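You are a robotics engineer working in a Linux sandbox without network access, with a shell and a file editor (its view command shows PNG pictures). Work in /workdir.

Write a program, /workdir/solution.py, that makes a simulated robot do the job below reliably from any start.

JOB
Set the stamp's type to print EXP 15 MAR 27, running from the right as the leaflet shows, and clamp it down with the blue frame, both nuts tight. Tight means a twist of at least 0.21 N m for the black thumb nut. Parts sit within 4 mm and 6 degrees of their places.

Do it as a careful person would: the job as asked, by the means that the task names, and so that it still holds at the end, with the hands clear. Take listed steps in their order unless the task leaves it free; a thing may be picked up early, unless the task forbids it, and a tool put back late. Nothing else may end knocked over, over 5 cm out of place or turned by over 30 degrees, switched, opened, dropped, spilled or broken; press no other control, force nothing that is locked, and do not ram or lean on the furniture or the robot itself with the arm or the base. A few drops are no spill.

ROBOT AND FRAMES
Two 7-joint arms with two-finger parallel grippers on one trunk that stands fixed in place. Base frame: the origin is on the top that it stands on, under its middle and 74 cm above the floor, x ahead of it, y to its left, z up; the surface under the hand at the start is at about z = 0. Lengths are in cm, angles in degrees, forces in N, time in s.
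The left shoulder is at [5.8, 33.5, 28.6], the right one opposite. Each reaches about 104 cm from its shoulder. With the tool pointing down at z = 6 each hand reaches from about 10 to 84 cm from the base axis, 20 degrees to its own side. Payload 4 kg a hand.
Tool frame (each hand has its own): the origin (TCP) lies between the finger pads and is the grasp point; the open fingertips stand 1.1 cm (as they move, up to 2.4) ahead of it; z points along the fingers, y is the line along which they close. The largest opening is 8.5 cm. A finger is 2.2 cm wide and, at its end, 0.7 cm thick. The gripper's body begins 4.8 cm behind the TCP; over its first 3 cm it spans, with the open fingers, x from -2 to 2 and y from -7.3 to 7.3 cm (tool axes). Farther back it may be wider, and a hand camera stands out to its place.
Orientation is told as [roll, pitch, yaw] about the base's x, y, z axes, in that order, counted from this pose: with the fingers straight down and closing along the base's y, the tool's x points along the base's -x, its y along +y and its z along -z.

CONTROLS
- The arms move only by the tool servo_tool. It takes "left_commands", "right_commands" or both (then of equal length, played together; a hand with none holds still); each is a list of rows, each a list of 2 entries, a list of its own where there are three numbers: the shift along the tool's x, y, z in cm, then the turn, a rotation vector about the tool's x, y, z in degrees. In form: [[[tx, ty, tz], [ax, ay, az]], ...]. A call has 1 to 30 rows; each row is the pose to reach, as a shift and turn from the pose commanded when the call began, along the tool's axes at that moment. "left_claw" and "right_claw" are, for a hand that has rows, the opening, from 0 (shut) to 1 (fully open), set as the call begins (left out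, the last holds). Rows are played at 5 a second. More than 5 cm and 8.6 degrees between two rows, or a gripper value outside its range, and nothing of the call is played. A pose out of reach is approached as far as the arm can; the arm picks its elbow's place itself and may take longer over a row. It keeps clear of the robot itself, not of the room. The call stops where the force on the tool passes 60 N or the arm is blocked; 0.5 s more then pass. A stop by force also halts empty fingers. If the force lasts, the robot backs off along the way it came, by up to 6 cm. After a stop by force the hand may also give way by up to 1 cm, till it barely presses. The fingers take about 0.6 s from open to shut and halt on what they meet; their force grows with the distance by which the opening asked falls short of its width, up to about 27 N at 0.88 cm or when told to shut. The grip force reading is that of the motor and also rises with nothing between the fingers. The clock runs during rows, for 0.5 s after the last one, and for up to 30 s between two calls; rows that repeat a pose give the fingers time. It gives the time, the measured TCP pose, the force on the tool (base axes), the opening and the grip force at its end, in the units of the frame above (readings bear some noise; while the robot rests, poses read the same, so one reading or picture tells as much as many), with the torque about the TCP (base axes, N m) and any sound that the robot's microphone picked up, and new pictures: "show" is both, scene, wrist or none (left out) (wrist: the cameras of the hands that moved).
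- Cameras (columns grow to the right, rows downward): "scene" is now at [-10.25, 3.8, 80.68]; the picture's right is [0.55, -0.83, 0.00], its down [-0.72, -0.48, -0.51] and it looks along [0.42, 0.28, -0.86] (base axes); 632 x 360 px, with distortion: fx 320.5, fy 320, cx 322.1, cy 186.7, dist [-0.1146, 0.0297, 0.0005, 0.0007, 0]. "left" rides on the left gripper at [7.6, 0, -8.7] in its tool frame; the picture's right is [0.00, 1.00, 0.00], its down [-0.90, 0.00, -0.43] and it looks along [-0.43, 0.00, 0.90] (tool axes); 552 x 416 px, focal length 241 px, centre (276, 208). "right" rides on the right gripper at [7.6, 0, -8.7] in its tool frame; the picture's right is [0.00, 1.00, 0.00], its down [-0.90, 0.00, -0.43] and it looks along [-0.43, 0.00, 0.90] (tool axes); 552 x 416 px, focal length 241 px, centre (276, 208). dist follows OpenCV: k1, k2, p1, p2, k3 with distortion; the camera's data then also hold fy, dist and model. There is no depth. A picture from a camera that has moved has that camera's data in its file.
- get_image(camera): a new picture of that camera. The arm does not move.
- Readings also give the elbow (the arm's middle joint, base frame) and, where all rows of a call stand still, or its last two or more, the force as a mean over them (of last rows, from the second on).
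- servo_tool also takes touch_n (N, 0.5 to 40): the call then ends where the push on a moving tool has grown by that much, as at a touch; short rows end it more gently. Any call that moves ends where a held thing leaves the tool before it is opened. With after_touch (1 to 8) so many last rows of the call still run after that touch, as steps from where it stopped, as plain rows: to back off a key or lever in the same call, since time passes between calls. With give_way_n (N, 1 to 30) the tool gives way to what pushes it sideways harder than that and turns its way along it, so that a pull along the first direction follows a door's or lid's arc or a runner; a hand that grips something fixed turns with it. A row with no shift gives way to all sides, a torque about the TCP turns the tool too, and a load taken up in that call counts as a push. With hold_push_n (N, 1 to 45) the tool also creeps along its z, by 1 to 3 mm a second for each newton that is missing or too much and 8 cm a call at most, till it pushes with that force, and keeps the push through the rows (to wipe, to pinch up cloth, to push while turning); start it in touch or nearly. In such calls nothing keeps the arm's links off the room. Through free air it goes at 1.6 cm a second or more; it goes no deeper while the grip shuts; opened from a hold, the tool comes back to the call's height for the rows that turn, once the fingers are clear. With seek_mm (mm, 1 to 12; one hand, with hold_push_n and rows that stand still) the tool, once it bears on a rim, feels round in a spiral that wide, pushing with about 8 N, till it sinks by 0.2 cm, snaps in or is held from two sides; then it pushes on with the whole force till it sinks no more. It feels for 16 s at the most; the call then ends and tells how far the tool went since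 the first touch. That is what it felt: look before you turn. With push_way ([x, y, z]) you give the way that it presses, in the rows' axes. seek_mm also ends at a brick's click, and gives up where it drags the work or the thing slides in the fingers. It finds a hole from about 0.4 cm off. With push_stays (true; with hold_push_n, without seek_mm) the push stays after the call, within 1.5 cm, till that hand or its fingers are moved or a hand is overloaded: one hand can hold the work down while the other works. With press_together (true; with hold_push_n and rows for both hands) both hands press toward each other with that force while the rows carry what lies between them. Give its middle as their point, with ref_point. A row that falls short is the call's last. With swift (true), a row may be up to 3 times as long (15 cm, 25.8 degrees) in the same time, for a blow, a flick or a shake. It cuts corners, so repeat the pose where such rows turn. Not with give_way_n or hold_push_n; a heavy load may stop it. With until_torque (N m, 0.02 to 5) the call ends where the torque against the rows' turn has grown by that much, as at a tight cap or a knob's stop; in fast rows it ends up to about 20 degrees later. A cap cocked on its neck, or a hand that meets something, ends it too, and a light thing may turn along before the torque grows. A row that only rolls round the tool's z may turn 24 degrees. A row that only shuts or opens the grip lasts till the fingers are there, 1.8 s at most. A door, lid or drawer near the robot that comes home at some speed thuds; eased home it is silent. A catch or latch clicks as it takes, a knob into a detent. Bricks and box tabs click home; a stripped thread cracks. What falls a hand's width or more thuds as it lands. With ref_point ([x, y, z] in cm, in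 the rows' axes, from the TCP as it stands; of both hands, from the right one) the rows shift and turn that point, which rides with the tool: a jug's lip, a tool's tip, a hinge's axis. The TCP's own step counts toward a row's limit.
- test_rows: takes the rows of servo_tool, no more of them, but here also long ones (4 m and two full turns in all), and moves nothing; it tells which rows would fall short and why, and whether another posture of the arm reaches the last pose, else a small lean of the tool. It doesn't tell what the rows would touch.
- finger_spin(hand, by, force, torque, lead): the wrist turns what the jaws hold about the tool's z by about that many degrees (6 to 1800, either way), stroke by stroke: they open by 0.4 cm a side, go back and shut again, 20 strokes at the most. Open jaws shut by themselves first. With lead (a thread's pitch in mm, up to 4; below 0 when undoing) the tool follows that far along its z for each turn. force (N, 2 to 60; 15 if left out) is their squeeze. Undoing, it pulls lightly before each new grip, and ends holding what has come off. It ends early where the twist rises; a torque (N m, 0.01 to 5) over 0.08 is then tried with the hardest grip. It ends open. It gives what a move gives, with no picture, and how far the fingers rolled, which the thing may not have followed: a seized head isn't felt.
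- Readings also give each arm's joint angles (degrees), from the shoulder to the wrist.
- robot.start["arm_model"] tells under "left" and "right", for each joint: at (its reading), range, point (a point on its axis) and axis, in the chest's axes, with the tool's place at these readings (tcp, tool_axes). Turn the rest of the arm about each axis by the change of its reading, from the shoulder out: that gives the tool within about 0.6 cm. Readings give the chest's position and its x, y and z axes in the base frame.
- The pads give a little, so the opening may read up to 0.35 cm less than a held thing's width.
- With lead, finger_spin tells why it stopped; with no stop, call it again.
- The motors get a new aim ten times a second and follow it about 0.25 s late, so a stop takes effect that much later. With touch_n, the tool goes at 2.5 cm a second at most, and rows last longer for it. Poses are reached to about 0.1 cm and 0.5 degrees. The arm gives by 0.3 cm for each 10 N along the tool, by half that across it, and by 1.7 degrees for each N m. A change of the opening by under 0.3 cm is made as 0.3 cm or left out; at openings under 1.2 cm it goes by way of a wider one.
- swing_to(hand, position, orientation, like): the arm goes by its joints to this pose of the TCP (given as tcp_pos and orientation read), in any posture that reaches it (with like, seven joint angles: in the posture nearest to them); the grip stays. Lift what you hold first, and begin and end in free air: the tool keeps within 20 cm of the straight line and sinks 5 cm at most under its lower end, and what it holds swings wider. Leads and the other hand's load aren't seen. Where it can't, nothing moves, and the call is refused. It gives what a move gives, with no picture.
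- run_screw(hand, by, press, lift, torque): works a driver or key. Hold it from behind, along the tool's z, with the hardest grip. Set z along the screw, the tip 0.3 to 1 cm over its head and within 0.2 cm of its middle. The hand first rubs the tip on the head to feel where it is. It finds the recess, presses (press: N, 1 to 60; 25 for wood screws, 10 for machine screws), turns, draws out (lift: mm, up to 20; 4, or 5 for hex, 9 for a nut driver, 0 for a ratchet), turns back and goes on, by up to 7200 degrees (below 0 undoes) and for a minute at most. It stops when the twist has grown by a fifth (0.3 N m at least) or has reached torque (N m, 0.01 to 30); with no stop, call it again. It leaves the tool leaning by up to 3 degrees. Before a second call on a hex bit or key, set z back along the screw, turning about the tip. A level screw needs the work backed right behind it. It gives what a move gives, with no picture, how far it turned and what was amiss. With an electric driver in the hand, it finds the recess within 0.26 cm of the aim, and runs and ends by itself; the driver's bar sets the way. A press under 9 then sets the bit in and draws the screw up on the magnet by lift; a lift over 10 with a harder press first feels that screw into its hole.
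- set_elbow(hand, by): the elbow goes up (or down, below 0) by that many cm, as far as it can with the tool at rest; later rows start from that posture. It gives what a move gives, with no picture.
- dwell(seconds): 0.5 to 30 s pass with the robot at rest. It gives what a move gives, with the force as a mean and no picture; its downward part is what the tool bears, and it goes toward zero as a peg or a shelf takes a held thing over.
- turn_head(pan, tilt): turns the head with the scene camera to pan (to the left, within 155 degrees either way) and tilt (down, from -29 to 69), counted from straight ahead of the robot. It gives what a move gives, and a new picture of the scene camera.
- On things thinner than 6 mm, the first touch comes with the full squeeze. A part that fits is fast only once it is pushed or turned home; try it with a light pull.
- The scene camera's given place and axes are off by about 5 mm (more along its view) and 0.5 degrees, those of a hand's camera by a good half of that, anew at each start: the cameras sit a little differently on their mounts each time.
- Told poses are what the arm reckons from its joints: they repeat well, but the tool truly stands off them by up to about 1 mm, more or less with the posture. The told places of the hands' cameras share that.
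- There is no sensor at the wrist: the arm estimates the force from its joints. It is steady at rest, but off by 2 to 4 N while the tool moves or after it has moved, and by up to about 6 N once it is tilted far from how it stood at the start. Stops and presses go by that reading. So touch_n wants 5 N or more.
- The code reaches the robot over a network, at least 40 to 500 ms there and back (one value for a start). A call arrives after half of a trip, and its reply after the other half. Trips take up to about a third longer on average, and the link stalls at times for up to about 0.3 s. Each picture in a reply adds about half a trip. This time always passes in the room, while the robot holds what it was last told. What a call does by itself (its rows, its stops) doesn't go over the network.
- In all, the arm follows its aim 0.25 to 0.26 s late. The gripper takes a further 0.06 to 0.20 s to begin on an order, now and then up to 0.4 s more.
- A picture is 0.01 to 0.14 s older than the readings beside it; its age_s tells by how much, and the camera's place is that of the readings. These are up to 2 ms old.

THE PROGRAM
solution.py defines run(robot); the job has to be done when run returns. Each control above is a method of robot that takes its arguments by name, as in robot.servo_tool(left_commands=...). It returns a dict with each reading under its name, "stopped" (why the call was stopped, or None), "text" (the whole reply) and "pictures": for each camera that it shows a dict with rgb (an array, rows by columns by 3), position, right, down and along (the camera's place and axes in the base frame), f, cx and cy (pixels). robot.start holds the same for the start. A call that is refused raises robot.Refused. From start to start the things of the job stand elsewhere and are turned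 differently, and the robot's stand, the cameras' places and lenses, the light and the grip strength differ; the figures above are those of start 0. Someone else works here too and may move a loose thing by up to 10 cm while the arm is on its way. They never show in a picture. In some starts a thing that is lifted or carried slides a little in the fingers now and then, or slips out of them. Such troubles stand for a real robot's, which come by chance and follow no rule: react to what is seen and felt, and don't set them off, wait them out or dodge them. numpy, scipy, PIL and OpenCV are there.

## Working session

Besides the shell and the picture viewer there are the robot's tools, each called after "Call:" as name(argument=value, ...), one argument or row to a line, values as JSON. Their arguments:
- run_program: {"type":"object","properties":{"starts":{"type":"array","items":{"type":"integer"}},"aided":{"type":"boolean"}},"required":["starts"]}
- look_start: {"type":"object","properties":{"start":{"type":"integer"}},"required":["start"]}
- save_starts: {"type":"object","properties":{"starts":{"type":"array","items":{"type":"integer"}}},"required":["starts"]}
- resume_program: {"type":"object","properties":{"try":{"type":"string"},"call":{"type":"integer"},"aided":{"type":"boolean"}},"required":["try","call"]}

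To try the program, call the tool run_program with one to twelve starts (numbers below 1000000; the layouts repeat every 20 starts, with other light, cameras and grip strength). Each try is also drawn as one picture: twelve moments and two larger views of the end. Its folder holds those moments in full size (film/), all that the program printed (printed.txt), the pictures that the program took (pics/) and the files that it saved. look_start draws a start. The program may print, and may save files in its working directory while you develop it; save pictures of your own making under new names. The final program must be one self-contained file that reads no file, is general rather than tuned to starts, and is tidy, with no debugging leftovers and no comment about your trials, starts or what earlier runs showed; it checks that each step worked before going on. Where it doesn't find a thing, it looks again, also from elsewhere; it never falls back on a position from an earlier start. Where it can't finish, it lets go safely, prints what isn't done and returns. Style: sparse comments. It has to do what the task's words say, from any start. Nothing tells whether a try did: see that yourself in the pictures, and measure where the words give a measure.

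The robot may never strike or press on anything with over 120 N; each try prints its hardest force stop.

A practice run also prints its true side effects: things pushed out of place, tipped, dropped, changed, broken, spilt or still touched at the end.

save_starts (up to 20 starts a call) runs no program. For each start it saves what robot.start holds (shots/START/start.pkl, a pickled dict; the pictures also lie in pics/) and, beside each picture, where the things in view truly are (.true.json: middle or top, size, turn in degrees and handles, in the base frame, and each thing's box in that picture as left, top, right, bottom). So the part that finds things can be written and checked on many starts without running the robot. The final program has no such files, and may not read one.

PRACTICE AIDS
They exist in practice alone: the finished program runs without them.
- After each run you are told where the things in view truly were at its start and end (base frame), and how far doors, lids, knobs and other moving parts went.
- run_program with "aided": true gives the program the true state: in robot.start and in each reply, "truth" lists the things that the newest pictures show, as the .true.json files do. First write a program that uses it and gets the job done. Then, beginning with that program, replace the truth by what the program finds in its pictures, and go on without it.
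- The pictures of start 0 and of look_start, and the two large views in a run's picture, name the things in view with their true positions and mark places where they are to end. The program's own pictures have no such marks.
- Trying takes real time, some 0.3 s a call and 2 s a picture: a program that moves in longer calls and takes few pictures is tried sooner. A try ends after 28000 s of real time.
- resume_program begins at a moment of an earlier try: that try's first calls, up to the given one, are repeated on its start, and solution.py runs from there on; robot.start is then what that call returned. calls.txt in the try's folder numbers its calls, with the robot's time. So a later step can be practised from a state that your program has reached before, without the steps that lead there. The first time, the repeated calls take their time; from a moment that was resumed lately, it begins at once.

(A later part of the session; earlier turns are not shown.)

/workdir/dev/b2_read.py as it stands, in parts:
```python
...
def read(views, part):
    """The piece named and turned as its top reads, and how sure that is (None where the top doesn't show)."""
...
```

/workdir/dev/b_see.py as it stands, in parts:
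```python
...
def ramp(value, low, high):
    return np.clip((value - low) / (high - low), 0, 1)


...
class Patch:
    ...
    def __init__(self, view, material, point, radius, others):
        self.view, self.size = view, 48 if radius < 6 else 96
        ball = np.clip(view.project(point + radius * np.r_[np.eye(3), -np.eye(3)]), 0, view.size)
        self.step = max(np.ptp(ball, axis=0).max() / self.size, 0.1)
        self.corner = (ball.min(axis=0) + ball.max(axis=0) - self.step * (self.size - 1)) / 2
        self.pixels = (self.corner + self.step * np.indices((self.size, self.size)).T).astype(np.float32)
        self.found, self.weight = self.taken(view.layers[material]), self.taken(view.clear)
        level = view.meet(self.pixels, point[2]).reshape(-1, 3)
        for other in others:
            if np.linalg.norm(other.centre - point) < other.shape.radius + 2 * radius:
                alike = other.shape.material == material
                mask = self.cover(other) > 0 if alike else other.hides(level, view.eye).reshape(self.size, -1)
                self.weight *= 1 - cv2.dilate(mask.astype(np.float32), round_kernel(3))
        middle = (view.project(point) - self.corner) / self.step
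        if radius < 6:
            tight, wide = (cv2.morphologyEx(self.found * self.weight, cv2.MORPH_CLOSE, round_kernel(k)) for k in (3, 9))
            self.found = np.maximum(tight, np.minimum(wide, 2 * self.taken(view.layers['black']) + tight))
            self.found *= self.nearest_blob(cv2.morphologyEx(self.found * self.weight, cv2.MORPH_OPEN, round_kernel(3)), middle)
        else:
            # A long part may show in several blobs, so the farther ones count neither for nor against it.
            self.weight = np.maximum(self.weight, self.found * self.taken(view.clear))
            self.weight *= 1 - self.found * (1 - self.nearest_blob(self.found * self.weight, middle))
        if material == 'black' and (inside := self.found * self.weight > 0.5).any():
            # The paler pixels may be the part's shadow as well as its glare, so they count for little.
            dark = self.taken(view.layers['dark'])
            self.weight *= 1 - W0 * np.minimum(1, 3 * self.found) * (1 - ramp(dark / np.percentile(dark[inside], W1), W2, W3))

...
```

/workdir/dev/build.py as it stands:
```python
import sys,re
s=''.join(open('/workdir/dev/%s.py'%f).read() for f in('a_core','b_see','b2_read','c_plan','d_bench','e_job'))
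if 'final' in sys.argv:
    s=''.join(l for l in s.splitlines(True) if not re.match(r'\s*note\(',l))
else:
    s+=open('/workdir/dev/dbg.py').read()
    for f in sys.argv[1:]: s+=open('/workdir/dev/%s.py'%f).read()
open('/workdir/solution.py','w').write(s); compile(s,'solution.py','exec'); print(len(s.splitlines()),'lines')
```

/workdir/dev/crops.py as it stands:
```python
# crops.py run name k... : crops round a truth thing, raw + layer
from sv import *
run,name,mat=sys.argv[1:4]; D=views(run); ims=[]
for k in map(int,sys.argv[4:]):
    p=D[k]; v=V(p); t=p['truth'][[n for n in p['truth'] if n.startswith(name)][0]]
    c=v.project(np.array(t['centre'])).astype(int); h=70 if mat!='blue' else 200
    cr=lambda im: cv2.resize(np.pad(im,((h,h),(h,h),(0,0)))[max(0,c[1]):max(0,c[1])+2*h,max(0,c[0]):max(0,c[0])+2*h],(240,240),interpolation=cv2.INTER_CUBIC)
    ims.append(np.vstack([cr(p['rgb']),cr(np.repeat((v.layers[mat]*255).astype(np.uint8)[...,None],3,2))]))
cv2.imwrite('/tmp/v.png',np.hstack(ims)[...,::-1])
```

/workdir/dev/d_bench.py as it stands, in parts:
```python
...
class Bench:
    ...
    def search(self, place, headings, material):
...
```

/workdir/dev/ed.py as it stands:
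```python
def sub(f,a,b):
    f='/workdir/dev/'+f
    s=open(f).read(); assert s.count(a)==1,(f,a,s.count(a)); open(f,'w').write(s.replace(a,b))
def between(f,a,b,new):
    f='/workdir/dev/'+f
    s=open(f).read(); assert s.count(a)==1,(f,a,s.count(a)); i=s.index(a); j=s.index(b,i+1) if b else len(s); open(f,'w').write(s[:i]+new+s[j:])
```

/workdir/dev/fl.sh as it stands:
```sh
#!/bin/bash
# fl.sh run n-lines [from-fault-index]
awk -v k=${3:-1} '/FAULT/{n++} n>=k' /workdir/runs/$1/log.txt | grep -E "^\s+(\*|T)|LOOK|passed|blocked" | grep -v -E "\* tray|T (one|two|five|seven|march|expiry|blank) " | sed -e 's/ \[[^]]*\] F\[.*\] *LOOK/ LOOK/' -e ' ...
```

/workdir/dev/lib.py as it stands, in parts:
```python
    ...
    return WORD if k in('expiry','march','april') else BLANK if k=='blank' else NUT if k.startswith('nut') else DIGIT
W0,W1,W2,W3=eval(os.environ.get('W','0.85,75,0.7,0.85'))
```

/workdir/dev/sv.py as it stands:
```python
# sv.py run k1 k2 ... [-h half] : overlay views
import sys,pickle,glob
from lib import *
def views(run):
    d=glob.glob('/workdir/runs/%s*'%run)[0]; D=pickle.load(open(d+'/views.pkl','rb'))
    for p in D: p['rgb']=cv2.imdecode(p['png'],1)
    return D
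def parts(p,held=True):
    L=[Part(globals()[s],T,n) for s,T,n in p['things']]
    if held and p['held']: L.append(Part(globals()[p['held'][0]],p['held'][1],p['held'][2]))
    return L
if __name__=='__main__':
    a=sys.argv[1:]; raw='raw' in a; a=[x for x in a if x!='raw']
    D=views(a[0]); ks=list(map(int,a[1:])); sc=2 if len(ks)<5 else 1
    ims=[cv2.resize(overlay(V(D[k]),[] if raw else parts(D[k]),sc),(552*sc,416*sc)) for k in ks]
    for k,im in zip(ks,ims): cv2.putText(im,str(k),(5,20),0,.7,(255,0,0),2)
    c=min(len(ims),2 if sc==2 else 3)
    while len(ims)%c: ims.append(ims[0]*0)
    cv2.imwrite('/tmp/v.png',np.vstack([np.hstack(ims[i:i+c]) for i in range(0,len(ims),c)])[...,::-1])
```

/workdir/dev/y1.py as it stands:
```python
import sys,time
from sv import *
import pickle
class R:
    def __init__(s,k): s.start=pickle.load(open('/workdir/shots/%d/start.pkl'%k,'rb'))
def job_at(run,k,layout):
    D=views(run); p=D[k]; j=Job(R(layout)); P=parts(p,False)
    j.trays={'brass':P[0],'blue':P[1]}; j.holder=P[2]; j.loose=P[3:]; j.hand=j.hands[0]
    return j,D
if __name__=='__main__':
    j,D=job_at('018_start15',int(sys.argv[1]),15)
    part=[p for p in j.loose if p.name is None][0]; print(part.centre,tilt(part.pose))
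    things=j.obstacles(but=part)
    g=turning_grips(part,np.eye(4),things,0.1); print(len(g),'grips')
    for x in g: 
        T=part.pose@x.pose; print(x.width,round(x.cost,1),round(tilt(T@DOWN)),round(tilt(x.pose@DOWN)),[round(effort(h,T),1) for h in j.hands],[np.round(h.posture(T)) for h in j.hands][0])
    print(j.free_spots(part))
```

View /tmp/v.png

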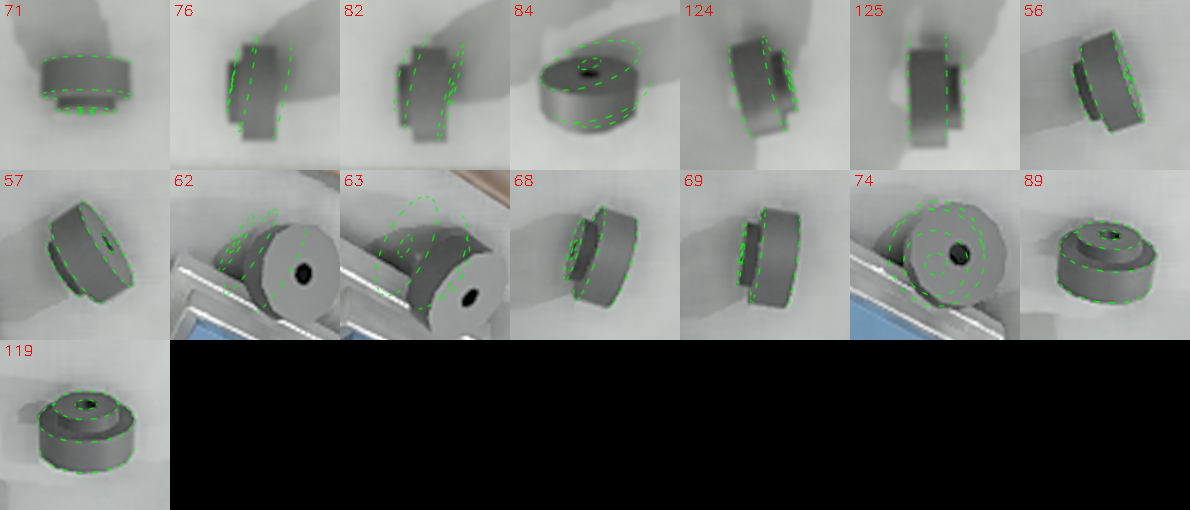

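```bash
cd /workdir/runs; python - <<'E'
import glob,re,collections
c=collections.Counter(); n=0; nut=0; fr=0; per=[]
for f in sorted(glob.glob('0[12][0-9]_*/log.txt')):
    L=open(f).read().split('\n'); fault=False; s=[]
    if not any('STEP' in l for l in L): continue
    n+=1; nut+=sum('gripped 2.' in l for l in L); fr+=sum('gripped 4.0' in l or 'gripped 3.9' in l for l in L)
    for l in L:
        if 'FAULT' in l: fault='drop' in l
        if m:=re.search(r'SLIP (\S+)',l):
            if not fault: c[m[1]]+=1; s.append(m[1])
            fault=False
    if s: per.append(f[:-8]+':'+','.join(s))
print(n,'runs; nut grips',nut,'frame grips',fr,c); print(*per)
E
```

```text
53 runs; nut grips 127 frame grips 76 Counter({'7': 7, 'blank': 5, '1': 5, '2': 5, 'MAR': 4, 'EXP': 4, 'frame': 3, 'None': 2, '5': 1})
016_start1:7 018_start15:MAR,None 019_start15:blank,blank 019_start3:EXP 019_start4:1,2 019_start5:EXP,blank,2,7 020_start10:7 020_start11:5 020_start15:1,2,2 020_start9:1,MAR 022_start41:MAR 022_start45:MAR,7 023_start61:blank,7 023_start69:EXP,frame 023_start70:None 024_start81:blank,frame 024_start83:7 024_start90:EXP 025_start184:1,2,7 025_start185:1,frame
```

```bash
cd /workdir/dev; python - <<'E'
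from ed import *
sub('b_see.py',"1 - W0 * np.minimum(1, 3 * self.found) * (1 - ramp(dark / np.percentile(dark[inside], W1), W2, W3))","1 - 0.9 * np.minimum(1, 3 * self.found) * (1 - ramp(dark / np.percentile(dark[inside], 75), 0.72, 0.88))")
sub('lib.py',"W0,W1,W2,W3=eval(os.environ.get('W','0.85,75,0.7,0.85'))\n","")
E
(python z10.py > /tmp/a.txt &) ; python z10.py home; sleep 20; grep -E "ghost|right" /tmp/a.txt; python z1.py 022 | cut -c1-260
```

```text
024_start88 124 1 truth [ 33.1 -32.6   1.3] 0.0 | e0.05 t0 m0.96 
right 37.0 of 37 merit [0.957 1.03  1.062]
022_start45 48 3 truth [ 33.81 -15.61   0.  ] -1 | e3.70 t90 m0.69 ghost
023_start70 108 3 truth [ 11.92 -30.86   0.  ] -1 | e1.89 t90 m0.39 ghost
023_start70 125 3 truth [ 41.58 -24.64   0.  ] -1 | e0.90 t90 m0.44 ghost
023_start70 154 3 truth [ 12.54 -29.65   0.  ] -1 | e2.26 t90 m0.48 ghost
right 19.0 of 30 merit [0.892 0.921 0.972]Traceback (most recent call last):
  File "/workdir/dev/z1.py", line 21, in <module>
    out.append('%d:z%.1f e%.2f dz%.1f t%.0f m%.2f b%.2f|'%(k,c[2],np.linalg.norm((q.centre-c)[:2]),q.centre[2]-c[2],tilt(q.pose),m,bore(v,q.centre+[0,0,.7],.1)[1]))
                                                                                  ^^^^^^^^
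AttributeError: 'NoneType' object has no attribute 'centre'
```

```bash
cd /workdir/dev; grep FAULT ../runs/024_start{81,88,83,98,95}/log.txt | cut -c9-100; cat > faults.txt <<'E'
{183:[('frame','drop',0.75,(0,0),(0,0,0)),('nut','drop',0.8,(0,0),(25,0,0))],
 184:[('frame','drop',0.45,(0,0),(0,0,0)),('frame','drop',0.5,(0,0),(0,0,0))],
 185:[('frame','drop',0.6,(0,0),(0,0,0))],
 198:[('frame','drop',0.75,(0,0),(0,0,0))],
 188:[('frame','drop',1.0,(-3,0),(0,0,0)),('frame','drop',1.0,(0,2),(0,0,0))],
 181:[('frame','drop',0.6,(0,0),(0,0,0)),('frame','drop',1.0,(-4,0),(0,0,0)),('frame','drop',1.0,(0,-1.5),(30,0,0))],
 195:[('frame','drop',0.62,(0,0),(0,0,0))],
 196:[('frame','drop',0.5,(0,0),(0,0,0))]}
E
python mkf.py; python build.py f_faults
```

```text
024_start81/log.txt:  * FAULT ('frame', 'drop', 0.6, (0, 0), (0, 0, 0))
024_start81/log.txt:  * FAULT ('frame', 'drop', 1.0, (0, 1.6), (0, 0, 0))
024_start81/log.txt:  * FAULT ('frame', 'drop', 1.0, (0.6, 0.3), (0, 0, 0))
024_start88/log.txt:  * FAULT ('5', 'drop', 1.0, (2.5, 0), (0, 0, 0))
024_start88/log.txt:  * FAULT ('7', 'drop', 1.0, (4, 0), (0, 0, 0))
024_start88/log.txt:  * FAULT ('frame', 'drop', 0.85, (0, 0), (0, 0, 0))
024_start83/log.txt:  * FAULT ('frame', 'drop', 0.75, (0, 0), (0, 0, 0))
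024_start83/log.txt:  * FAULT ('frame', 'drop', 1.0, (0, -3.5), (0, 0, 0))
024_start98/log.txt:  * FAULT ('frame', 'drop', 0.8, (0, 0), (0, 0, 0))
024_start95/log.txt:  * FAULT ('1', 'drop', 1.0, (2.8, 0.3), (0, 10, 0))
024_start95/log.txt:  * FAULT ('frame', 'drop', 0.7, (0, 0), (0, 0, 0))
1941 lines
```

Call:
run_program(
  starts=[183,184,185,198,188,181,195,196],
  aided=true,
)

```text
start 183: the program ran to its end; ended at 916 s after 340 calls; force stops 0; side effects: none; picture: runs/026_start183/film.png
truly, at the start (base frame, cm): type holder middle [25.0, 5.8, 2.4], turned -90.0 degrees; expiry type middle [32.8, 31.3, 2.0], turned -90.0 degrees; blank type middle [21.2, 31.3, 1.8], turned -90.0 degrees; one type middle [27.0, 28.9, 2.0], turned -90.0 degrees; five type middle [21.2, 36.8, 2.0], turned -90.0 degrees; march type middle [32.8, 24.9, 2.0], turned -90.0 degrees; two type middle [27.0, 24.1, 2.0], turned -90.0 degrees; seven type middle [27.0, 38.5, 2.0], turned -90.0 degrees; clamp frame middle [21.8, -15.1, 2.1], turned 7.0 degrees; black thumb nut middle [18.2, -22.3, 1.3], turned -173.0 degrees; black thumb nut middle [27.1, -21.2, 1.3], turned -173.0 degrees; date stamp leaflet middle [51.0, 1.7, 13.3], turned -90.0 degrees; april type middle [32.8, 37.7, 2.0], turned -90.0 degrees; clamp tray middle [22.1, -17.6, 0.9], turned -83.0 degrees; four type middle [27.0, 33.7, 2.0], turned -90.0 degrees; type tray middle [27.0, 31.3, 0.6], turned -90.0 degrees
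truly, at the end (base frame, cm): type holder middle [24.9, 5.8, 2.4], turned -90.0 degrees; expiry type middle [24.9, 0.8, 2.8], turned -90.0 degrees; blank type middle [25.0, 3.1, 2.6], turned -90.0 degrees; one type middle [24.9, 4.4, 2.8], turned -90.0 degrees; five type middle [24.9, 5.7, 2.8], turned -90.0 degrees; march type middle [24.9, 8.0, 2.8], turned -90.0 degrees; two type middle [24.9, 10.3, 2.8], turned -90.0 degrees; seven type middle [24.9, 11.6, 2.8], turned -90.0 degrees; clamp frame middle [24.9, 5.8, 2.8], turned -90.0 degrees; black thumb nut middle [24.9, 15.8, 3.8], turned 140.0 degrees; black thumb nut middle [24.9, -4.2, 3.8], turned 152.0 degrees
faults [('frame', 'drop', 0.75, (0, 0), (0, 0, 0)), ('nut', 'drop', 0.8, (0, 0), (25, 0, 0))]
Done: the type is set for EXP 15 MAR 27 and clamped, both nuts tight.

start 184: the program ran to its end; ended at 1054 s after 412 calls; force stops 0; side effects: none; picture: runs/026_start184/film.png
truly, at the start (base frame, cm): type holder middle [21.5, -10.7, 2.4], turned -178.0 degrees; expiry type middle [35.8, 23.6, 2.0], turned -86.0 degrees; blank type middle [24.2, 22.9, 1.8], turned -86.0 degrees; one type middle [30.2, 20.9, 2.0], turned -86.0 degrees; five type middle [23.9, 28.4, 2.0], turned -86.0 degrees; march type middle [36.2, 17.3, 2.0], turned -86.0 degrees; two type middle [30.5, 16.1, 2.0], turned -86.0 degrees; seven type middle [29.5, 30.4, 2.0], turned -86.0 degrees; clamp frame middle [27.4, -25.3, 2.1], turned -5.0 degrees; black thumb nut middle [22.4, -31.6, 1.3], turned 175.0 degrees; black thumb nut middle [31.4, -32.3, 1.3], turned 175.0 degrees; date stamp leaflet middle [56.3, 1.1, 13.3], turned -94.0 degrees; april type middle [35.4, 30.0, 2.0], turned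 -86.0 degrees; four type middle [29.8, 25.7, 2.0], turned -86.0 degrees; type tray middle [30.0, 23.3, 0.6], turned -86.0 degrees; eight type middle [24.6, 17.4, 2.0], turned -86.0 degrees
truly, at the end (base frame, cm): type holder middle [21.5, -10.6, 2.4], turned -178.0 degrees; expiry type middle [16.5, -10.8, 2.8], turned -178.0 degrees; blank type middle [18.8, -10.7, 2.6], turned -178.0 degrees; one type middle [20.1, -10.7, 2.8], turned -178.0 degrees; five type middle [21.4, -10.6, 2.8], turned -178.0 degrees; march type middle [23.7, -10.5, 2.8], turned -178.0 degrees; two type middle [26.0, -10.4, 2.8], turned -178.0 degrees; seven type middle [27.3, -10.4, 2.8], turned -178.0 degrees; clamp frame middle [21.5, -10.7, 2.8], turned 2.0 degrees; black thumb nut middle [11.5, -11.0, 3.8], turned 150.0 degrees; black thumb nut middle [31.5, -10.3, 3.8], turned 160.0 degrees
faults [('frame', 'drop', 0.45, (0, 0), (0, 0, 0)), ('frame', 'drop', 0.5, (0, 0), (0, 0, 0))]
Done: the type is set for EXP 15 MAR 27 and clamped, both nuts tight.

start 185: the program ran to its end; ended at 951 s after 342 calls; force stops 0; side effects: none; picture: runs/026_start185/film.png
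truly, at the start (base frame, cm): type holder middle [23.9, -13.8, 2.4], turned 170.0 degrees; expiry type middle [32.8, 21.3, 2.0], turned -90.0 degrees; blank type middle [21.2, 21.3, 1.8], turned -90.0 degrees; one type middle [27.0, 18.9, 2.0], turned -90.0 degrees; five type middle [21.2, 26.8, 2.0], turned -90.0 degrees; march type middle [32.8, 14.9, 2.0], turned -90.0 degrees; two type middle [27.0, 14.1, 2.0], turned -90.0 degrees; seven type middle [27.0, 28.5, 2.0], turned -90.0 degrees; clamp frame middle [26.7, -26.1, 2.1], turned 0.0 degrees; black thumb nut middle [22.2, -32.8, 1.3], turned 180.0 degrees; black thumb nut middle [31.2, -32.8, 1.3], turned 180.0 degrees; date stamp leaflet middle [56.4, 6.6, 13.3], turned -91.0 degrees; april type middle [32.8, 27.7, 2.0], turned -90.0 degrees; four type middle [27.0, 23.7, 2.0], turned -90.0 degrees; type tray middle [27.0, 21.3, 0.6], turned -90.0 degrees; eight type middle [21.2, 15.8, 2.0], turned -90.0 degrees
truly, at the end (base frame, cm): type holder middle [23.9, -13.8, 2.4], turned 170.0 degrees; expiry type middle [19.0, -13.0, 2.8], turned 170.0 degrees; one type middle [22.5, -13.6, 2.8], turned 170.0 degrees; five type middle [23.8, -13.8, 2.8], turned 170.0 degrees; march type middle [26.1, -14.2, 2.8], turned 170.0 degrees; two type middle [28.3, -14.7, 2.8], turned 170.0 degrees; seven type middle [29.6, -14.9, 2.8], turned 170.0 degrees; clamp frame middle [23.9, -13.9, 2.8], turned -10.0 degrees; black thumb nut middle [14.1, -12.1, 3.8], turned 168.0 degrees; black thumb nut middle [33.7, -15.6, 3.8], turned -175.0 degrees
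faults [('frame', 'drop', 0.6, (0, 0), (0, 0, 0))]
Done: the type is set for EXP 15 MAR 27 and clamped, both nuts tight.

start 198: the program ran to its end; ended at 1067 s after 481 calls; force stops 0; side effects: none; picture: runs/026_start198/film.png
truly, at the start (base frame, cm): type holder middle [22.8, -11.0, 2.4], turned -4.0 degrees; expiry type middle [32.8, 21.3, 2.0], turned -90.0 degrees; blank type middle [21.2, 21.3, 1.8], turned -90.0 degrees; one type middle [27.0, 18.9, 2.0], turned -90.0 degrees; five type middle [21.2, 26.8, 2.0], turned -90.0 degrees; march type middle [32.8, 14.9, 2.0], turned -90.0 degrees; two type middle [27.0, 14.1, 2.0], turned -90.0 degrees; seven type middle [27.0, 28.5, 2.0], turned -90.0 degrees; clamp frame middle [26.5, -25.5, 2.1], turned 7.0 degrees; black thumb nut middle [22.8, -32.7, 1.3], turned -173.0 degrees; black thumb nut middle [31.8, -31.6, 1.3], turned -173.0 degrees; clamp tray middle [26.8, -28.0, 0.9], turned -83.0 degrees; date stamp leaflet middle [58.3, -0.9, 13.3], turned -90.0 degrees; april type middle [32.8, 27.7, 2.0], turned -90.0 degrees; four type middle [27.0, 23.7, 2.0], turned -90.0 degrees; type tray middle [27.0, 21.3, 0.6], turned -90.0 degrees
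truly, at the end (base frame, cm): type holder middle [22.7, -11.0, 2.4], turned -4.0 degrees; expiry type middle [27.8, -11.4, 2.8], turned -4.0 degrees; blank type middle [25.5, -11.2, 2.6], turned -4.0 degrees; one type middle [24.2, -11.1, 2.8], turned -4.0 degrees; five type middle [22.9, -11.0, 2.8], turned -4.0 degrees; march type middle [20.6, -10.8, 2.8], turned -4.0 degrees; two type middle [18.3, -10.7, 2.8], turned -4.0 degrees; seven type middle [17.0, -10.6, 2.8], turned -4.0 degrees; clamp frame middle [22.8, -11.1, 2.8], turned -4.0 degrees; black thumb nut middle [32.7, -11.7, 3.8], turned 180.0 degrees; black thumb nut middle [12.8, -10.3, 3.8], turned 126.0 degrees
faults [('frame', 'drop', 0.75, (0, 0), (0, 0, 0))]
Done: the type is set for EXP 15 MAR 27 and clamped, both nuts tight.

start 188: the program ran to its end; ended at 353 s after 207 calls; force stops 0; side effects: none; picture: runs/026_start188/film.png
truly, at the start (base frame, cm): type holder middle [25.0, -4.2, 2.4], turned -90.0 degrees; expiry type middle [32.8, 21.3, 2.0], turned -90.0 degrees; blank type middle [21.2, 21.3, 1.8], turned -90.0 degrees; one type middle [27.0, 18.9, 2.0], turned -90.0 degrees; five type middle [21.2, 26.8, 2.0], turned -90.0 degrees; march type middle [32.8, 14.9, 2.0], turned -90.0 degrees; two type middle [27.0, 14.1, 2.0], turned -90.0 degrees; seven type middle [27.0, 28.5, 2.0], turned -90.0 degrees; clamp frame middle [28.0, -26.3, 2.1], turned 5.0 degrees; black thumb nut middle [24.1, -33.4, 1.3], turned -175.0 degrees; black thumb nut middle [33.1, -32.6, 1.3], turned -175.0 degrees; date stamp leaflet middle [56.9, 0.5, 13.3], turned -90.0 degrees; april type middle [32.8, 27.7, 2.0], turned -90.0 degrees; four type middle [27.0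, 23.7, 2.0], turned -90.0 degrees; type tray middle [27.0, 21.3, 0.6], turned -90.0 degrees; eight type middle [21.2, 15.8, 2.0], turned -90.0 degrees
truly, at the end (base frame, cm): type holder middle [25.0, -4.2, 2.4], turned -90.0 degrees; expiry type middle [25.0, -9.2, 2.8], turned -90.0 degrees; one type middle [25.0, -5.6, 2.8], turned -90.0 degrees; five type middle [25.0, -4.3, 2.8], turned -90.0 degrees; march type middle [25.0, -2.0, 2.8], turned -90.0 degrees; two type middle [25.0, 0.3, 2.8], turned -91.0 degrees; seven type middle [25.0, 1.6, 2.8], turned -91.0 degrees; clamp frame middle [25.1, -7.1, 4.8], turned 90.0 degrees; black thumb nut middle [24.1, -33.4, 1.3], turned -175.0 degrees; black thumb nut middle [33.1, -32.6, 1.3], turned -175.0 degrees
faults [('frame', 'drop', 1.0, (-3, 0), (0, 0, 0)), ('frame', 'drop', 1.0, (0, 2), (0, 0, 0))]
Stopped at laying the frame on: the type holder isn't to be found. Not done: laying the frame on, putting the right nut on, tightening the right nut, putting the left nut on, tightening the left nut, checking the stamp, tidying the spare type.

start 181: the program ran to its end; ended at 1037 s after 374 calls; force stops 0; side effects: none; picture: runs/026_start181/film.png
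truly, at the start (base frame, cm): type holder middle [25.0, -4.2, 2.4], turned -90.0 degrees; expiry type middle [35.2, 23.0, 2.0], turned -90.0 degrees; blank type middle [23.6, 23.1, 1.8], turned -90.0 degrees; one type middle [29.4, 20.6, 2.0], turned -90.0 degrees; five type middle [23.6, 28.6, 2.0], turned -90.0 degrees; march type middle [35.2, 16.6, 2.0], turned -90.0 degrees; two type middle [29.4, 15.8, 2.0], turned -90.0 degrees; seven type middle [29.4, 30.2, 2.0], turned -90.0 degrees; clamp frame middle [27.4, -26.7, 2.1], turned 1.0 degrees; black thumb nut middle [23.0, -33.5, 1.3], turned -179.0 degrees; black thumb nut middle [32.0, -33.3, 1.3], turned -179.0 degrees; date stamp leaflet middle [57.9, -9.1, 13.3], turned -91.0 degrees; clamp tray middle [27.4, -29.2, 0.9], turned -89.0 degrees; april type middle [35.2, 29.4, 2.0], turned -90.0 degrees; four type middle [29.4, 25.4, 2.0], turned -90.0 degrees; type tray middle [29.4, 23.0, 0.6], turned -90.0 degrees
truly, at the end (base frame, cm): type holder middle [25.0, -4.2, 2.4], turned -90.0 degrees; expiry type middle [25.0, -9.2, 2.8], turned -90.0 degrees; blank type middle [25.0, -6.9, 2.6], turned -90.0 degrees; one type middle [25.0, -5.6, 2.8], turned -90.0 degrees; five type middle [25.0, -4.3, 2.8], turned -90.0 degrees; march type middle [25.0, -2.0, 2.8], turned -90.0 degrees; two type middle [25.0, 0.3, 2.8], turned -90.0 degrees; seven type middle [25.0, 1.6, 2.8], turned -90.0 degrees; clamp frame middle [24.9, -4.2, 2.8], turned -90.0 degrees; black thumb nut middle [25.0, 5.8, 3.8], turned 171.0 degrees; black thumb nut middle [25.0, -14.2, 3.8], turned -153.0 degrees
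faults [('frame', 'drop', 0.6, (0, 0), (0, 0, 0)), ('frame', 'drop', 1.0, (-4, 0), (0, 0, 0)), ('frame', 'drop', 1.0, (0, -1.5), (30, 0, 0))]
Done: the type is set for EXP 15 MAR 27 and clamped, both nuts tight.

start 195: the program ran to its end; ended at 610 s after 449 calls; force stops 0; side effects: none; picture: runs/026_start195/film.png
truly, at the start (base frame, cm): type holder middle [21.7, -3.0, 2.4], turned -172.0 degrees; expiry type middle [27.8, 31.3, 2.0], turned -90.0 degrees; blank type middle [16.2, 31.3, 1.8], turned -90.0 degrees; one type middle [22.0, 28.9, 2.0], turned -90.0 degrees; five type middle [16.2, 36.8, 2.0], turned -90.0 degrees; march type middle [27.8, 24.9, 2.0], turned -90.0 degrees; two type middle [22.0, 24.1, 2.0], turned -90.0 degrees; seven type middle [22.0, 38.5, 2.0], turned -90.0 degrees; clamp frame middle [23.1, -16.1, 2.1], turned 2.0 degrees; black thumb nut middle [18.8, -22.9, 1.3], turned -178.0 degrees; black thumb nut middle [27.8, -22.7, 1.3], turned -178.0 degrees; date stamp leaflet middle [52.0, 0.8, 13.3], turned -94.0 degrees; april type middle [27.8, 37.7, 2.0], turned -90.0 degrees; four type middle [22.0, 33.7, 2.0], turned -90.0 degrees; clamp tray middle [23.2, -18.6, 0.9], turned -88.0 degrees; type tray middle [22.0, 31.3, 0.6], turned -90.0 degrees
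truly, at the end (base frame, cm): type holder middle [21.7, -3.0, 2.4], turned -172.0 degrees; expiry type middle [16.8, -3.7, 2.8], turned -172.0 degrees; blank type middle [19.0, -3.3, 2.6], turned -172.0 degrees; one type middle [20.3, -3.1, 2.8], turned -172.0 degrees; five type middle [21.6, -3.0, 2.8], turned -172.0 degrees; march type middle [23.9, -2.6, 2.8], turned -172.0 degrees; two type middle [26.2, -2.3, 2.8], turned -172.0 degrees; seven type middle [27.5, -2.1, 2.8], turned -172.0 degrees; clamp frame middle [22.1, -8.4, 1.0], turned 6.0 degrees; black thumb nut middle [18.8, -23.0, 1.3], turned -178.0 degrees; black thumb nut middle [27.8, -22.7, 1.3], turned -178.0 degrees
faults [('frame', 'drop', 0.62, (0, 0), (0, 0, 0))]
Stopped at laying the frame on: it went wrong too often. Not done: laying the frame on, putting the right nut on, tightening the right nut, putting the left nut on, tightening the left nut, checking the stamp, tidying the spare type.

start 196: the program ran to its end; ended at 990 s after 326 calls; force stops 0; side effects: none; picture: runs/026_start196/film.png
truly, at the start (base frame, cm): type holder middle [25.0, -14.2, 2.4], turned -90.0 degrees; expiry type middle [32.8, 11.3, 2.0], turned -90.0 degrees; blank type middle [21.2, 11.3, 1.8], turned -90.0 degrees; one type middle [27.0, 8.9, 2.0], turned -90.0 degrees; five type middle [21.2, 16.8, 2.0], turned -90.0 degrees; march type middle [32.8, 4.9, 2.0], turned -90.0 degrees; two type middle [27.0, 4.1, 2.0], turned -90.0 degrees; seven type middle [27.0, 18.5, 2.0], turned -90.0 degrees; clamp frame middle [26.7, -36.1, 2.1], turned -5.0 degrees; black thumb nut middle [21.6, -42.4, 1.3], turned 175.0 degrees; black thumb nut middle [30.6, -43.1, 1.3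], turned 175.0 degrees; date stamp leaflet middle [52.7, -7.8, 13.3], turned -87.0 degrees; four type middle [27.0, 13.7, 2.0], turned -90.0 degrees; eight type middle [21.2, 5.8, 2.0], turned -90.0 degrees; type tray middle [27.0, 11.3, 0.6], turned -90.0 degrees; april type middle [32.8, 17.7, 2.0], turned -90.0 degrees
truly, at the end (base frame, cm): type holder middle [25.0, -14.2, 2.4], turned -90.0 degrees; expiry type middle [25.0, -19.2, 2.8], turned -90.0 degrees; blank type middle [25.0, -16.9, 2.6], turned -90.0 degrees; one type middle [25.0, -15.6, 2.8], turned -90.0 degrees; five type middle [25.0, -14.3, 2.8], turned -90.0 degrees; march type middle [25.0, -12.0, 2.8], turned -90.0 degrees; two type middle [25.0, -9.7, 2.8], turned -90.0 degrees; seven type middle [25.0, -8.4, 2.8], turned -90.0 degrees; clamp frame middle [25.0, -14.2, 2.8], turned 90.0 degrees; black thumb nut middle [25.0, -24.2, 3.8], turned 168.0 degrees; black thumb nut middle [25.0, -4.2, 3.8], turned -65.0 degrees
faults [('frame', 'drop', 0.5, (0, 0), (0, 0, 0))]
Done: the type is set for EXP 15 MAR 27 and clamped, both nuts tight.
```

```bash
cd /workdir/dev; python sm.py 026; ./fl.sh 026_start188 60 1 | grep -v "T nut" | sed -e 's/^#\([0-9]*\).*LOOK/LOOK/' | awk '/^LOOK/{printf "%s ",$1; next} {print}' | cut -c1-190
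```

```text
026_start181 real 1413 hold 0.53 conf 1.02 {} frame:SLIP[25 -13 7] frame:mishap frame:insp1.09 frame:lean11/0 frame:SLIP[25 -8 6] frame:mishap frame:insp1.06 frame:lean6/0 frame:SLIP[27 -4 7] frame:mishap frame:insp1.10 frame:insp1.13 T-right nut:short left nut:insp0.89
026_start183 real 1181 hold 0.60 conf 0.92 {'frame': 2, 'right nut': 2} 5:lean3/3 7:lean9/9 frame:SLIP[24 0 6] frame:mishap frame:insp1.06 frame:lean16/0 frame:insp1.16 right nut:SLIP[24 -7 7] right nut:mishap left nut:insp0.99 T-left nut:short
026_start184 real 1323 hold 0.60 conf 0.94 {'frame': 2, 'right nut': 2} EXP:insp1.14 frame:SLIP[24 -18 6] frame:mishap frame:insp1.10 frame:lean18/0 frame:mishap frame:insp1.16 frame:mishap frame:insp1.16 frame:insp1.18 frame:SLIP[25 -4 6] frame:mishap frame:insp1.17
026_start185 real 1236 hold 0.46 conf 0.78 {'frame': 2, 'right nut': 3} 5:SLIP[21 26 6] 5:mishap 2:SLIP[27 14 7] 2:mishap frame:SLIP[24 -18 6] frame:mishap frame:insp1.11 frame:lean12/0
026_start188  real 428 hold 0.44 conf 0.97 {} EXP:insp1.11 frame:SLIP[25 -7 7] frame:mishap frame:refindx2
026_start195  real 754 hold 0.58 conf 0.82 {'blank': 2, '5': 2} blank:lean8/8 blank:short 5:lean30/30 7:lean6/6 frame:lean3/3 frame:SLIP[22 -8 7] frame:mishap frame:insp0.98x12 frame:insp0.97 frame:insp0.98x6
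026_start196 real 1251 hold 0.59 conf 1.02 {'frame': 2} frame:SLIP[24 -26 7] frame:mishap frame:insp1.14 frame:lean28/0 frame:short frame:lean28/0 frame:insp1.13 right nut:lean12/12
026_start198 real 1502 hold 0.50 conf 0.88 {'2': 7, 'frame': 2} EXP:insp1.15 2:mishapx3 frame:SLIP[23 -14 7] frame:mishap frame:insp1.13 frame:insp1.03 frame:insp1.17
  * FAULT ('frame', 'drop', 1.0, (-3, 0), (0, 0, 0))
  T clamp frame [25.1, -7.1, 7.0] 90.0 0
  T clamp frame [25.1, -7.1, 4.8] 90.0 2
  * SLIP frame [25.05 -7.18 7.00]
  * mishap
LOOK31   * holder [25.06 -4.18 0.16] -90.10 0.44
LOOK33   * found holder [24.98 -4.15 0.08] -90.20 (0.10 0.10 0.11 0.16 0.16 0.16 0.41 0.41 0.41 0.48 0.48 0.50)
LOOK34 LOOK35 LOOK36 LOOK37   * found holder [25.01 -4.04 0.07] -90.13 (0.11 0.11 0.11 0.16 0.16 0.16 0.40 0.40 0.41 0.49 0.49 0.49)
LOOK38 LOOK39 LOOK40 
```

```bash
cd /workdir/dev; python sv.py 026_start188 31 33; python -c "
import cv2; cv2.imwrite('/tmp/v.png',cv2.resize(cv2.imread('/tmp/v.png'),None,fx=.55,fy=.55,interpolation=cv2.INTER_AREA))"; grep -n -B12 -A14 "mishap" ../runs/026_start198/log.txt | head -90 | sed -e 's/ J\[.*E\[[^]]*\]//' | cut -c1-150
```

```text
261-#145 224s servo r [22.27, -12.0, 15.04] [-0.4, -9.8, -119.7] F[0.3, 1.5, -2.2] o8.52 _claw=1.0   
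262-#146 225s servo r [22.29, -12.02, 15.01] [-0.4, -9.9, -119.6] F[-0.1, 1.4, -2.0] o8.52 _claw=1.0   
263-#147 226s servo r [22.3, -12.02, 15.01] [-0.4, -9.9, -119.6] F[-0.3, 1.5, -2.1] o8.52  LOOK26  
264-  * holder [22.77 -10.96 -0.06] -4.03 0.82
265-  * confirm MAR MAR [20.62 -10.80 2.64] [-0.01 0.01 0.00] 0.85 0.97
266-#149 227s servo r [17.86, -11.39, 15.69] [-0.4, -9.8, -119.6] F[2.4, -0.4, -1.1] o8.52 _claw=1.0   
267-#150 228s servo r [17.89, -11.39, 15.68] [-0.4, -9.9, -119.6] F[2.7, -0.5, -0.6] o8.52  LOOK27  
268-  * blob [17.68 -10.97 1.80] 2.97 (2 [18.29 -10.60 2.60] -4.38 0.00) 1.12
269-  * plan 2 right lean 0.00 0.00 width 1.60 4.40 cost 0
270-#152 232s servo r [17.76, -10.54, 8.69] [-0.1, -0.1, 175.7] F[1.6, 0.5, 0.3] o4.44 _claw=0.52   
271-#154 233s servo r [17.76, -10.54, 8.69] [-0.1, -0.1, 175.7] F[1.7, 0.4, 0.3] o4.44  LOOK28  
272-  * confirm 2 None [17.56 -10.55 2.60] [-0.73 0.05 0.00] 2.59 0.95
273:  * mishap
274-  * plan None right lean 0.00 0.00 width 1.60 4.40 cost 3.00
275-#156 236s servo r [17.59, -10.51, 8.69] [-0.1, -0.1, 178.5] F[0.1, -0.3, -1.4] o4.44 _claw=0.52   
276-#158 237s servo r [17.59, -10.51, 8.69] [-0.1, -0.1, 178.5] F[-0.1, -0.2, -1.5] o4.44  LOOK29  
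277-  * confirm None None [17.56 -10.53 2.60] [0.00 0.02 0.00] 5.11 0.97
278-#159 238s servo r [17.59, -10.56, 7.72] [-0.1, -0.1, 173.4] F[0.3, 1.6, 0.5] o4.44    
279-#160 240s servo r [17.52, -10.51, 5.65] [-0.1, -0.1, 173.5] F[2.3, 0.5, 0.9] o4.44 uch_n=8   
280-#161 240s servo r [17.55, -10.52, 5.16] [-0.1, -0.2, 173.5] F[1.6, -0.2, 2.8] o4.44 uch_n=8   
281-#162 242s servo r [17.52, -10.54, 5.14] [-0.1, -0.2, 173.5] F[1.4, -0.8, 2.8] o1.60 _claw=0.0   
282-  T two type [18.3, -10.6, 2.8] -6.0 0
283-  * gripped 1.60 1.60 -0.02 -0.05
284-#163 243s servo r [17.54, -10.55, 9.93] [-0.1, -0.1, 173.5] F[0.7, -0.4, -3.2] o1.60    
285-  T two type [18.3, -10.6, 7.5] -6.0 0
286-#164 247s servo r [23.97, 0.75, 9.9] [-0.1, -0.1, -119.6] F[1.6, -0.1, 1.2] o1.60    
287-  T two type [24.4, 1.4, 7.5] 61.0 0
--
331-  * confirm 2 None [17.58 -10.64 2.70] [-0.81 0.03 0.00] 9.52 0.94
332-#190 283s servo r [22.27, -12.01, 15.13] [-0.4, -10.1, -119.8] F[2.0, 1.8, -0.5] o8.52 _claw=1.0   
333-#191 284s servo r [22.27, -12.02, 15.13] [-0.4, -10.1, -119.9] F[2.0, 1.7, -0.4] o8.52  LOOK34  
334-  * holder [22.77 -10.95 -0.03] -4.10 0.82
335-  * confirm MAR MAR [20.62 -10.80 2.67] [-0.00 -0.00 0.00] 0.35 0.97
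336-#193 285s servo r [17.85, -11.5, 15.63] [-0.2, -10.0, -119.8] F[3.1, 0.9, 1.3] o8.52 _claw=1.0   
337-#194 286s servo r [17.88, -11.49, 15.62] [-0.2, -10.0, -119.9] F[3.1, 1.0, 1.5] o8.52  LOOK35  
338-  * blob [17.70 -10.95 1.80] 3.03 (2 [18.31 -10.55 2.70] -3.44 0.00) 1.11
339-  * plan 2 right lean 0.00 0.00 width 1.60 4.40 cost 0
340-#196 290s servo r [17.75, -10.58, 8.71] [-0.1, -0.3, 176.9] F[1.2, -0.6, 1.9] o4.44 _claw=0.52   
341-#198 291s servo r [17.74, -10.57, 8.72] [-0.1, -0.3, 176.9] F[1.3, -0.7, 1.6] o4.44  LOOK36  
342-  * confirm 2 None [17.61 -10.68 2.70] [-0.70 -0.13 0.00] 0.56 0.90
343:  * mishap
344-  * plan None right lean 0.00 0.00 width 1.60 4.40 cost 3.00
345-#200 294s servo r [17.63, -10.66, 8.71] [-0.1, -0.3, 177.5] F[1.6, -1.3, 0.3] o4.44 _claw=0.52   
346-#202 295s servo r [17.64, -10.65, 8.71] [-0.1, -0.3, 177.4] F[1.5, -1.2, 0.3] o4.44  LOOK37  
347-  * confirm None None [17.65 -10.60 2.70] [0.04 0.07 0.00] 8.22 0.95
348-#203 296s servo r [17.61, -10.64, 7.81] [-0.1, -0.3, 169.2] F[2.2, 0.7, 2.1] o4.44    
349-#204 298s servo r [17.6, -10.68, 5.74] [-0.1, -0.3, 169.2] F[0.7, -0.8, 0.8] o4.44 uch_n=8   
350-#205 299s servo r [17.68, -10.54, 5.69] [-0.1, -0.3, 169.2] F[-0.3, -0.3, 0.6] o4.44    
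351-#206 300s servo r [17.7, -10.51, 5.18] [-0.1, -0.3, 169.2] F[1.5, 0.3, 0.9] o4.44 uch_n=8   
352-#207 301s servo r [17.65, -10.52, 5.19] [0.0, -0.4, 169.4] F[-0.3, 0.5, 1.3] o1.63 _claw=0.0   
353-  T two type [18.2, -10.6, 2.8] -9.0 0
354-  * gripped 1.63 1.60 0.03 0.03
355-#208 303s servo r [17.72, -10.6, 9.8] [-0.1, -0.3, 169.2] F[0.8, -0.3, -2.3] o1.63    
356-  T two type [18.3, -10.7, 7.4] -9.0 0
357-#209 306s servo r [24.09, 0.8, 9.77] [-0.3, -0.1, -120.1] F[1.0, -2.8, -0.2] o1.63    
--
402-  * confirm 2 None [17.53 -10.62 2.69] [-0.84 0.04 0.00] 10.27 0.93
403-#236 343s servo r [22.22, -12.04, 15.14] [-0.1, -9.8, -119.6] F[0.8, -0.2, -0.3] o8.52 _claw=1.0   
404-#237 344s servo r [22.22, -12.05, 15.13] [-0.1, -9.8, -119.7] F[0.6, -0.2, -0.3] o8.52  LOOK42  
405-  * holder [22.75 -10.95 -0.05] -4.12 0.86
406-  * confirm MAR MAR [20.62 -10.79 2.65] [0.01 0.01 0.00] 0.82 0.99
407-#239 346s servo r [17.79, -11.45, 15.71] [-0.3, -9.9, -119.7] F[3.8, 0.6, 0.3] o8.52 _claw=1.0   
408-#240 346s servo r [17.83, -11.46, 15.72] [-0.3, -10.0, -119.7] F[3.5, 0.2, 0.3] o8.52  LOOK43  
409-  * blob [17.67 -11.00 1.80] 2.91 (2 [18.28 -10.61 2.60] -2.41 0.00) 1.15
410-  * plan 2 right lean 0.00 0.00 width 1.60 4.40 cost 0
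411-#242 350s servo r [17.72, -10.58, 8.76] [-0.1, -0.1, 177.6] F[2.5, 0.5, 1.8] o4.44 _claw=0.52   
412-#244 351s servo r [17.72, -10.56, 8.78] [-0.1, -0.1, 177.7] F[2.4, 0.2, 1.8] o4.44  LOOK44  
413-  * confirm 2 None [17.60 -10.58 2.60] [-0.69 0.03 0.00] 8.58 0.93
414:  * mishap
415-  * plan None right lean 0.00 0.00 width 1.60 4.40 cost 3.00
416-#246 354s servo r [17.62, -10.59, 8.74] [-0.1, -0.1, 169.2] F[1.3, -0.9, -0.6] o4.44 _claw=0.52   
417-#248 355s servo r [17.63, -10.58, 8.74] [-0.1, -0.1, 169.2] F[1.6, -0.8, -0.6] o4.44  LOOK45  
418-  * confirm None None [17.53 -10.64 2.60] [-0.07 -0.06 0.00] 5.78 0.98
419-#249 356s servo r [17.49, -10.69, 7.74] [0.0, -0.1, 174.8] F[1.4, 0.2, 2.1] o4.44    
420-#250 358s servo r [17.54, -10.67, 5.65] [0.1, -0.1, 174.8] F[2.0, 0.7, 1.1] o4.44 uch_n=8   
421-#251 359s servo r [17.54, -10.68, 5.17] [0.0, -0.1, 174.8] F[1.8, 1.0, 2.1] o4.44 uch_n=8   
422-#252 360s servo r [17.55, -10.64, 5.2] [0.0, -0.1, 174.8] F[2.3, 2.7, 1.6] o1.60 _claw=0.0   
423-  T two type [18.3, -10.7, 2.8] -4.0 1
424-  * gripped 1.60 1.60 0.02 -0.06
425-#253 362s servo r [17.58, -10.63, 9.94] [0.0, -0.1, 174.8] F[1.3, -1.5, -1.2] o1.60    
426-  T two type [18.3, -10.7, 7.6] -4.0 1
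427-#254 365s servo r [24.03, 0.72, 9.91] [-0.4, -0.1, -119.9] F[-1.3, -1.2, 0.3] o1.60    
428-  T two type [24.4, 1.4, 7.5] 61.0 1
--
518-#309 448s servo l [26.52, -25.53, 3.73] [0.1, 0.1, -173.2] F[-0.1, -1.3, 0.8] o5.44 uch_n=8   
519-#310 450s servo l [26.52, -25.53, 3.73] [0.0, 0.1, -173.2] F[-0.1, -1.2, 1.2] o4.00 _claw=0.0   
520-  * gripped 4.00 4.00 -0.03 0.00
521-#311 451s servo l [26.53, -25.54, 8.69] [0.0, 0.1, -173.2] F[-0.4, -1.2, -0.9] o4.00    
522-  T clamp frame [26.5, -25.5, 7.0] 7.0 0
523-  * FAULT ('frame', 'drop', 0.75, (0, 0), (0, 0, 0))
```

View /tmp/v.png

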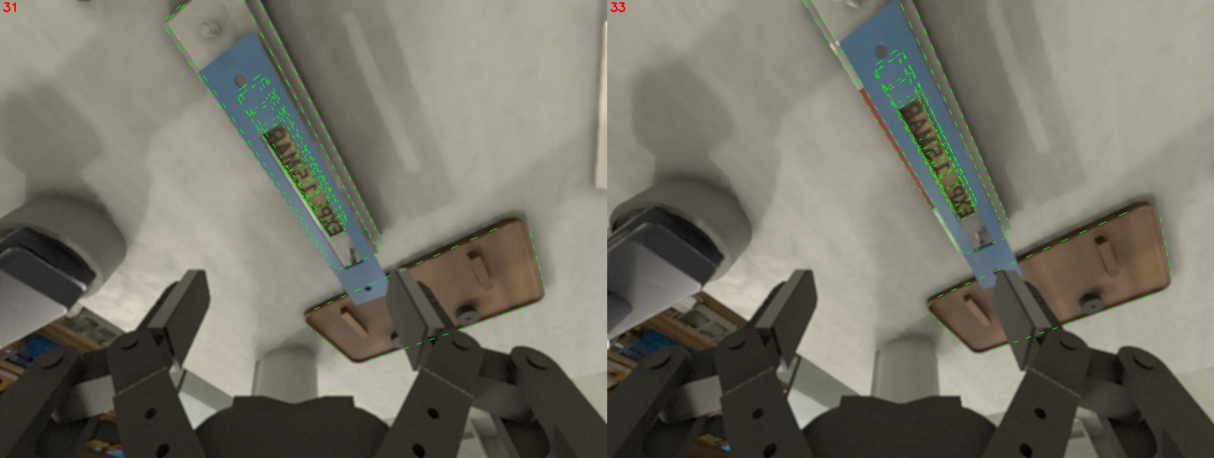

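```bash
cd /workdir/dev; grep -E "LOOK2[4-9]|LOOK3[0-3]|confirm 2|confirm None" ../runs/026_start198/log.txt | sed -e 's/^#\([0-9]*\).*LOOK/LOOK/' | tr '\n' ' ' | cut -c1-1200; python crops.py 026_start198 two brass 25 27 28 33 36
```

```text
  * confirm 2 2 [26.99 14.12 1.90] [-0.00 0.01 0.00] 3.40 1.27 LOOK24   LOOK25     * confirm 2 None [17.26 -10.52 2.62] [-1.14 0.13 0.00] 1.69 0.89 LOOK26   LOOK27   LOOK28     * confirm 2 None [17.56 -10.55 2.60] [-0.73 0.05 0.00] 2.59 0.95 LOOK29     * confirm None None [17.56 -10.53 2.60] [0.00 0.02 0.00] 5.11 0.97 LOOK30     * confirm None 2 [24.33 1.34 1.30] [0.33 0.67 0.00] 0.31 1.15 LOOK31     * confirm 2 2 [24.28 1.36 1.30] [-0.05 0.02 0.00] 0.08 1.17 LOOK32   LOOK33     * confirm 2 None [17.58 -10.64 2.70] [-0.81 0.03 0.00] 9.52 0.94   * confirm 2 None [17.61 -10.68 2.70] [-0.70 -0.13 0.00] 0.56 0.90   * confirm None None [17.65 -10.60 2.70] [0.04 0.07 0.00] 8.22 0.95   * confirm None 2 [24.31 1.32 1.30] [0.31 0.65 0.00] 0.28 1.22   * confirm 2 2 [24.30 1.32 1.30] [-0.01 0.00 0.00] 1.54 1.15   * confirm 2 None [17.53 -10.62 2.69] [-0.84 0.04 0.00] 10.27 0.93   * confirm 2 None [17.60 -10.58 2.60] [-0.69 0.03 0.00] 8.58 0.93   * confirm None None [17.53 -10.64 2.60] [-0.07 -0.06 0.00] 5.78 0.98   * confirm None 2 [24.27 1.36 1.30] [0.27 0.70 0.00] 0.06 1.23   * confirm 2 2 [24.25 1.37 1.30] [-0.02 0.00 0.00] 1.00 1.17   * confirm 2 2 [18.35 -10.70 2.69] [-0.07 -0.01 0.00] 5
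```

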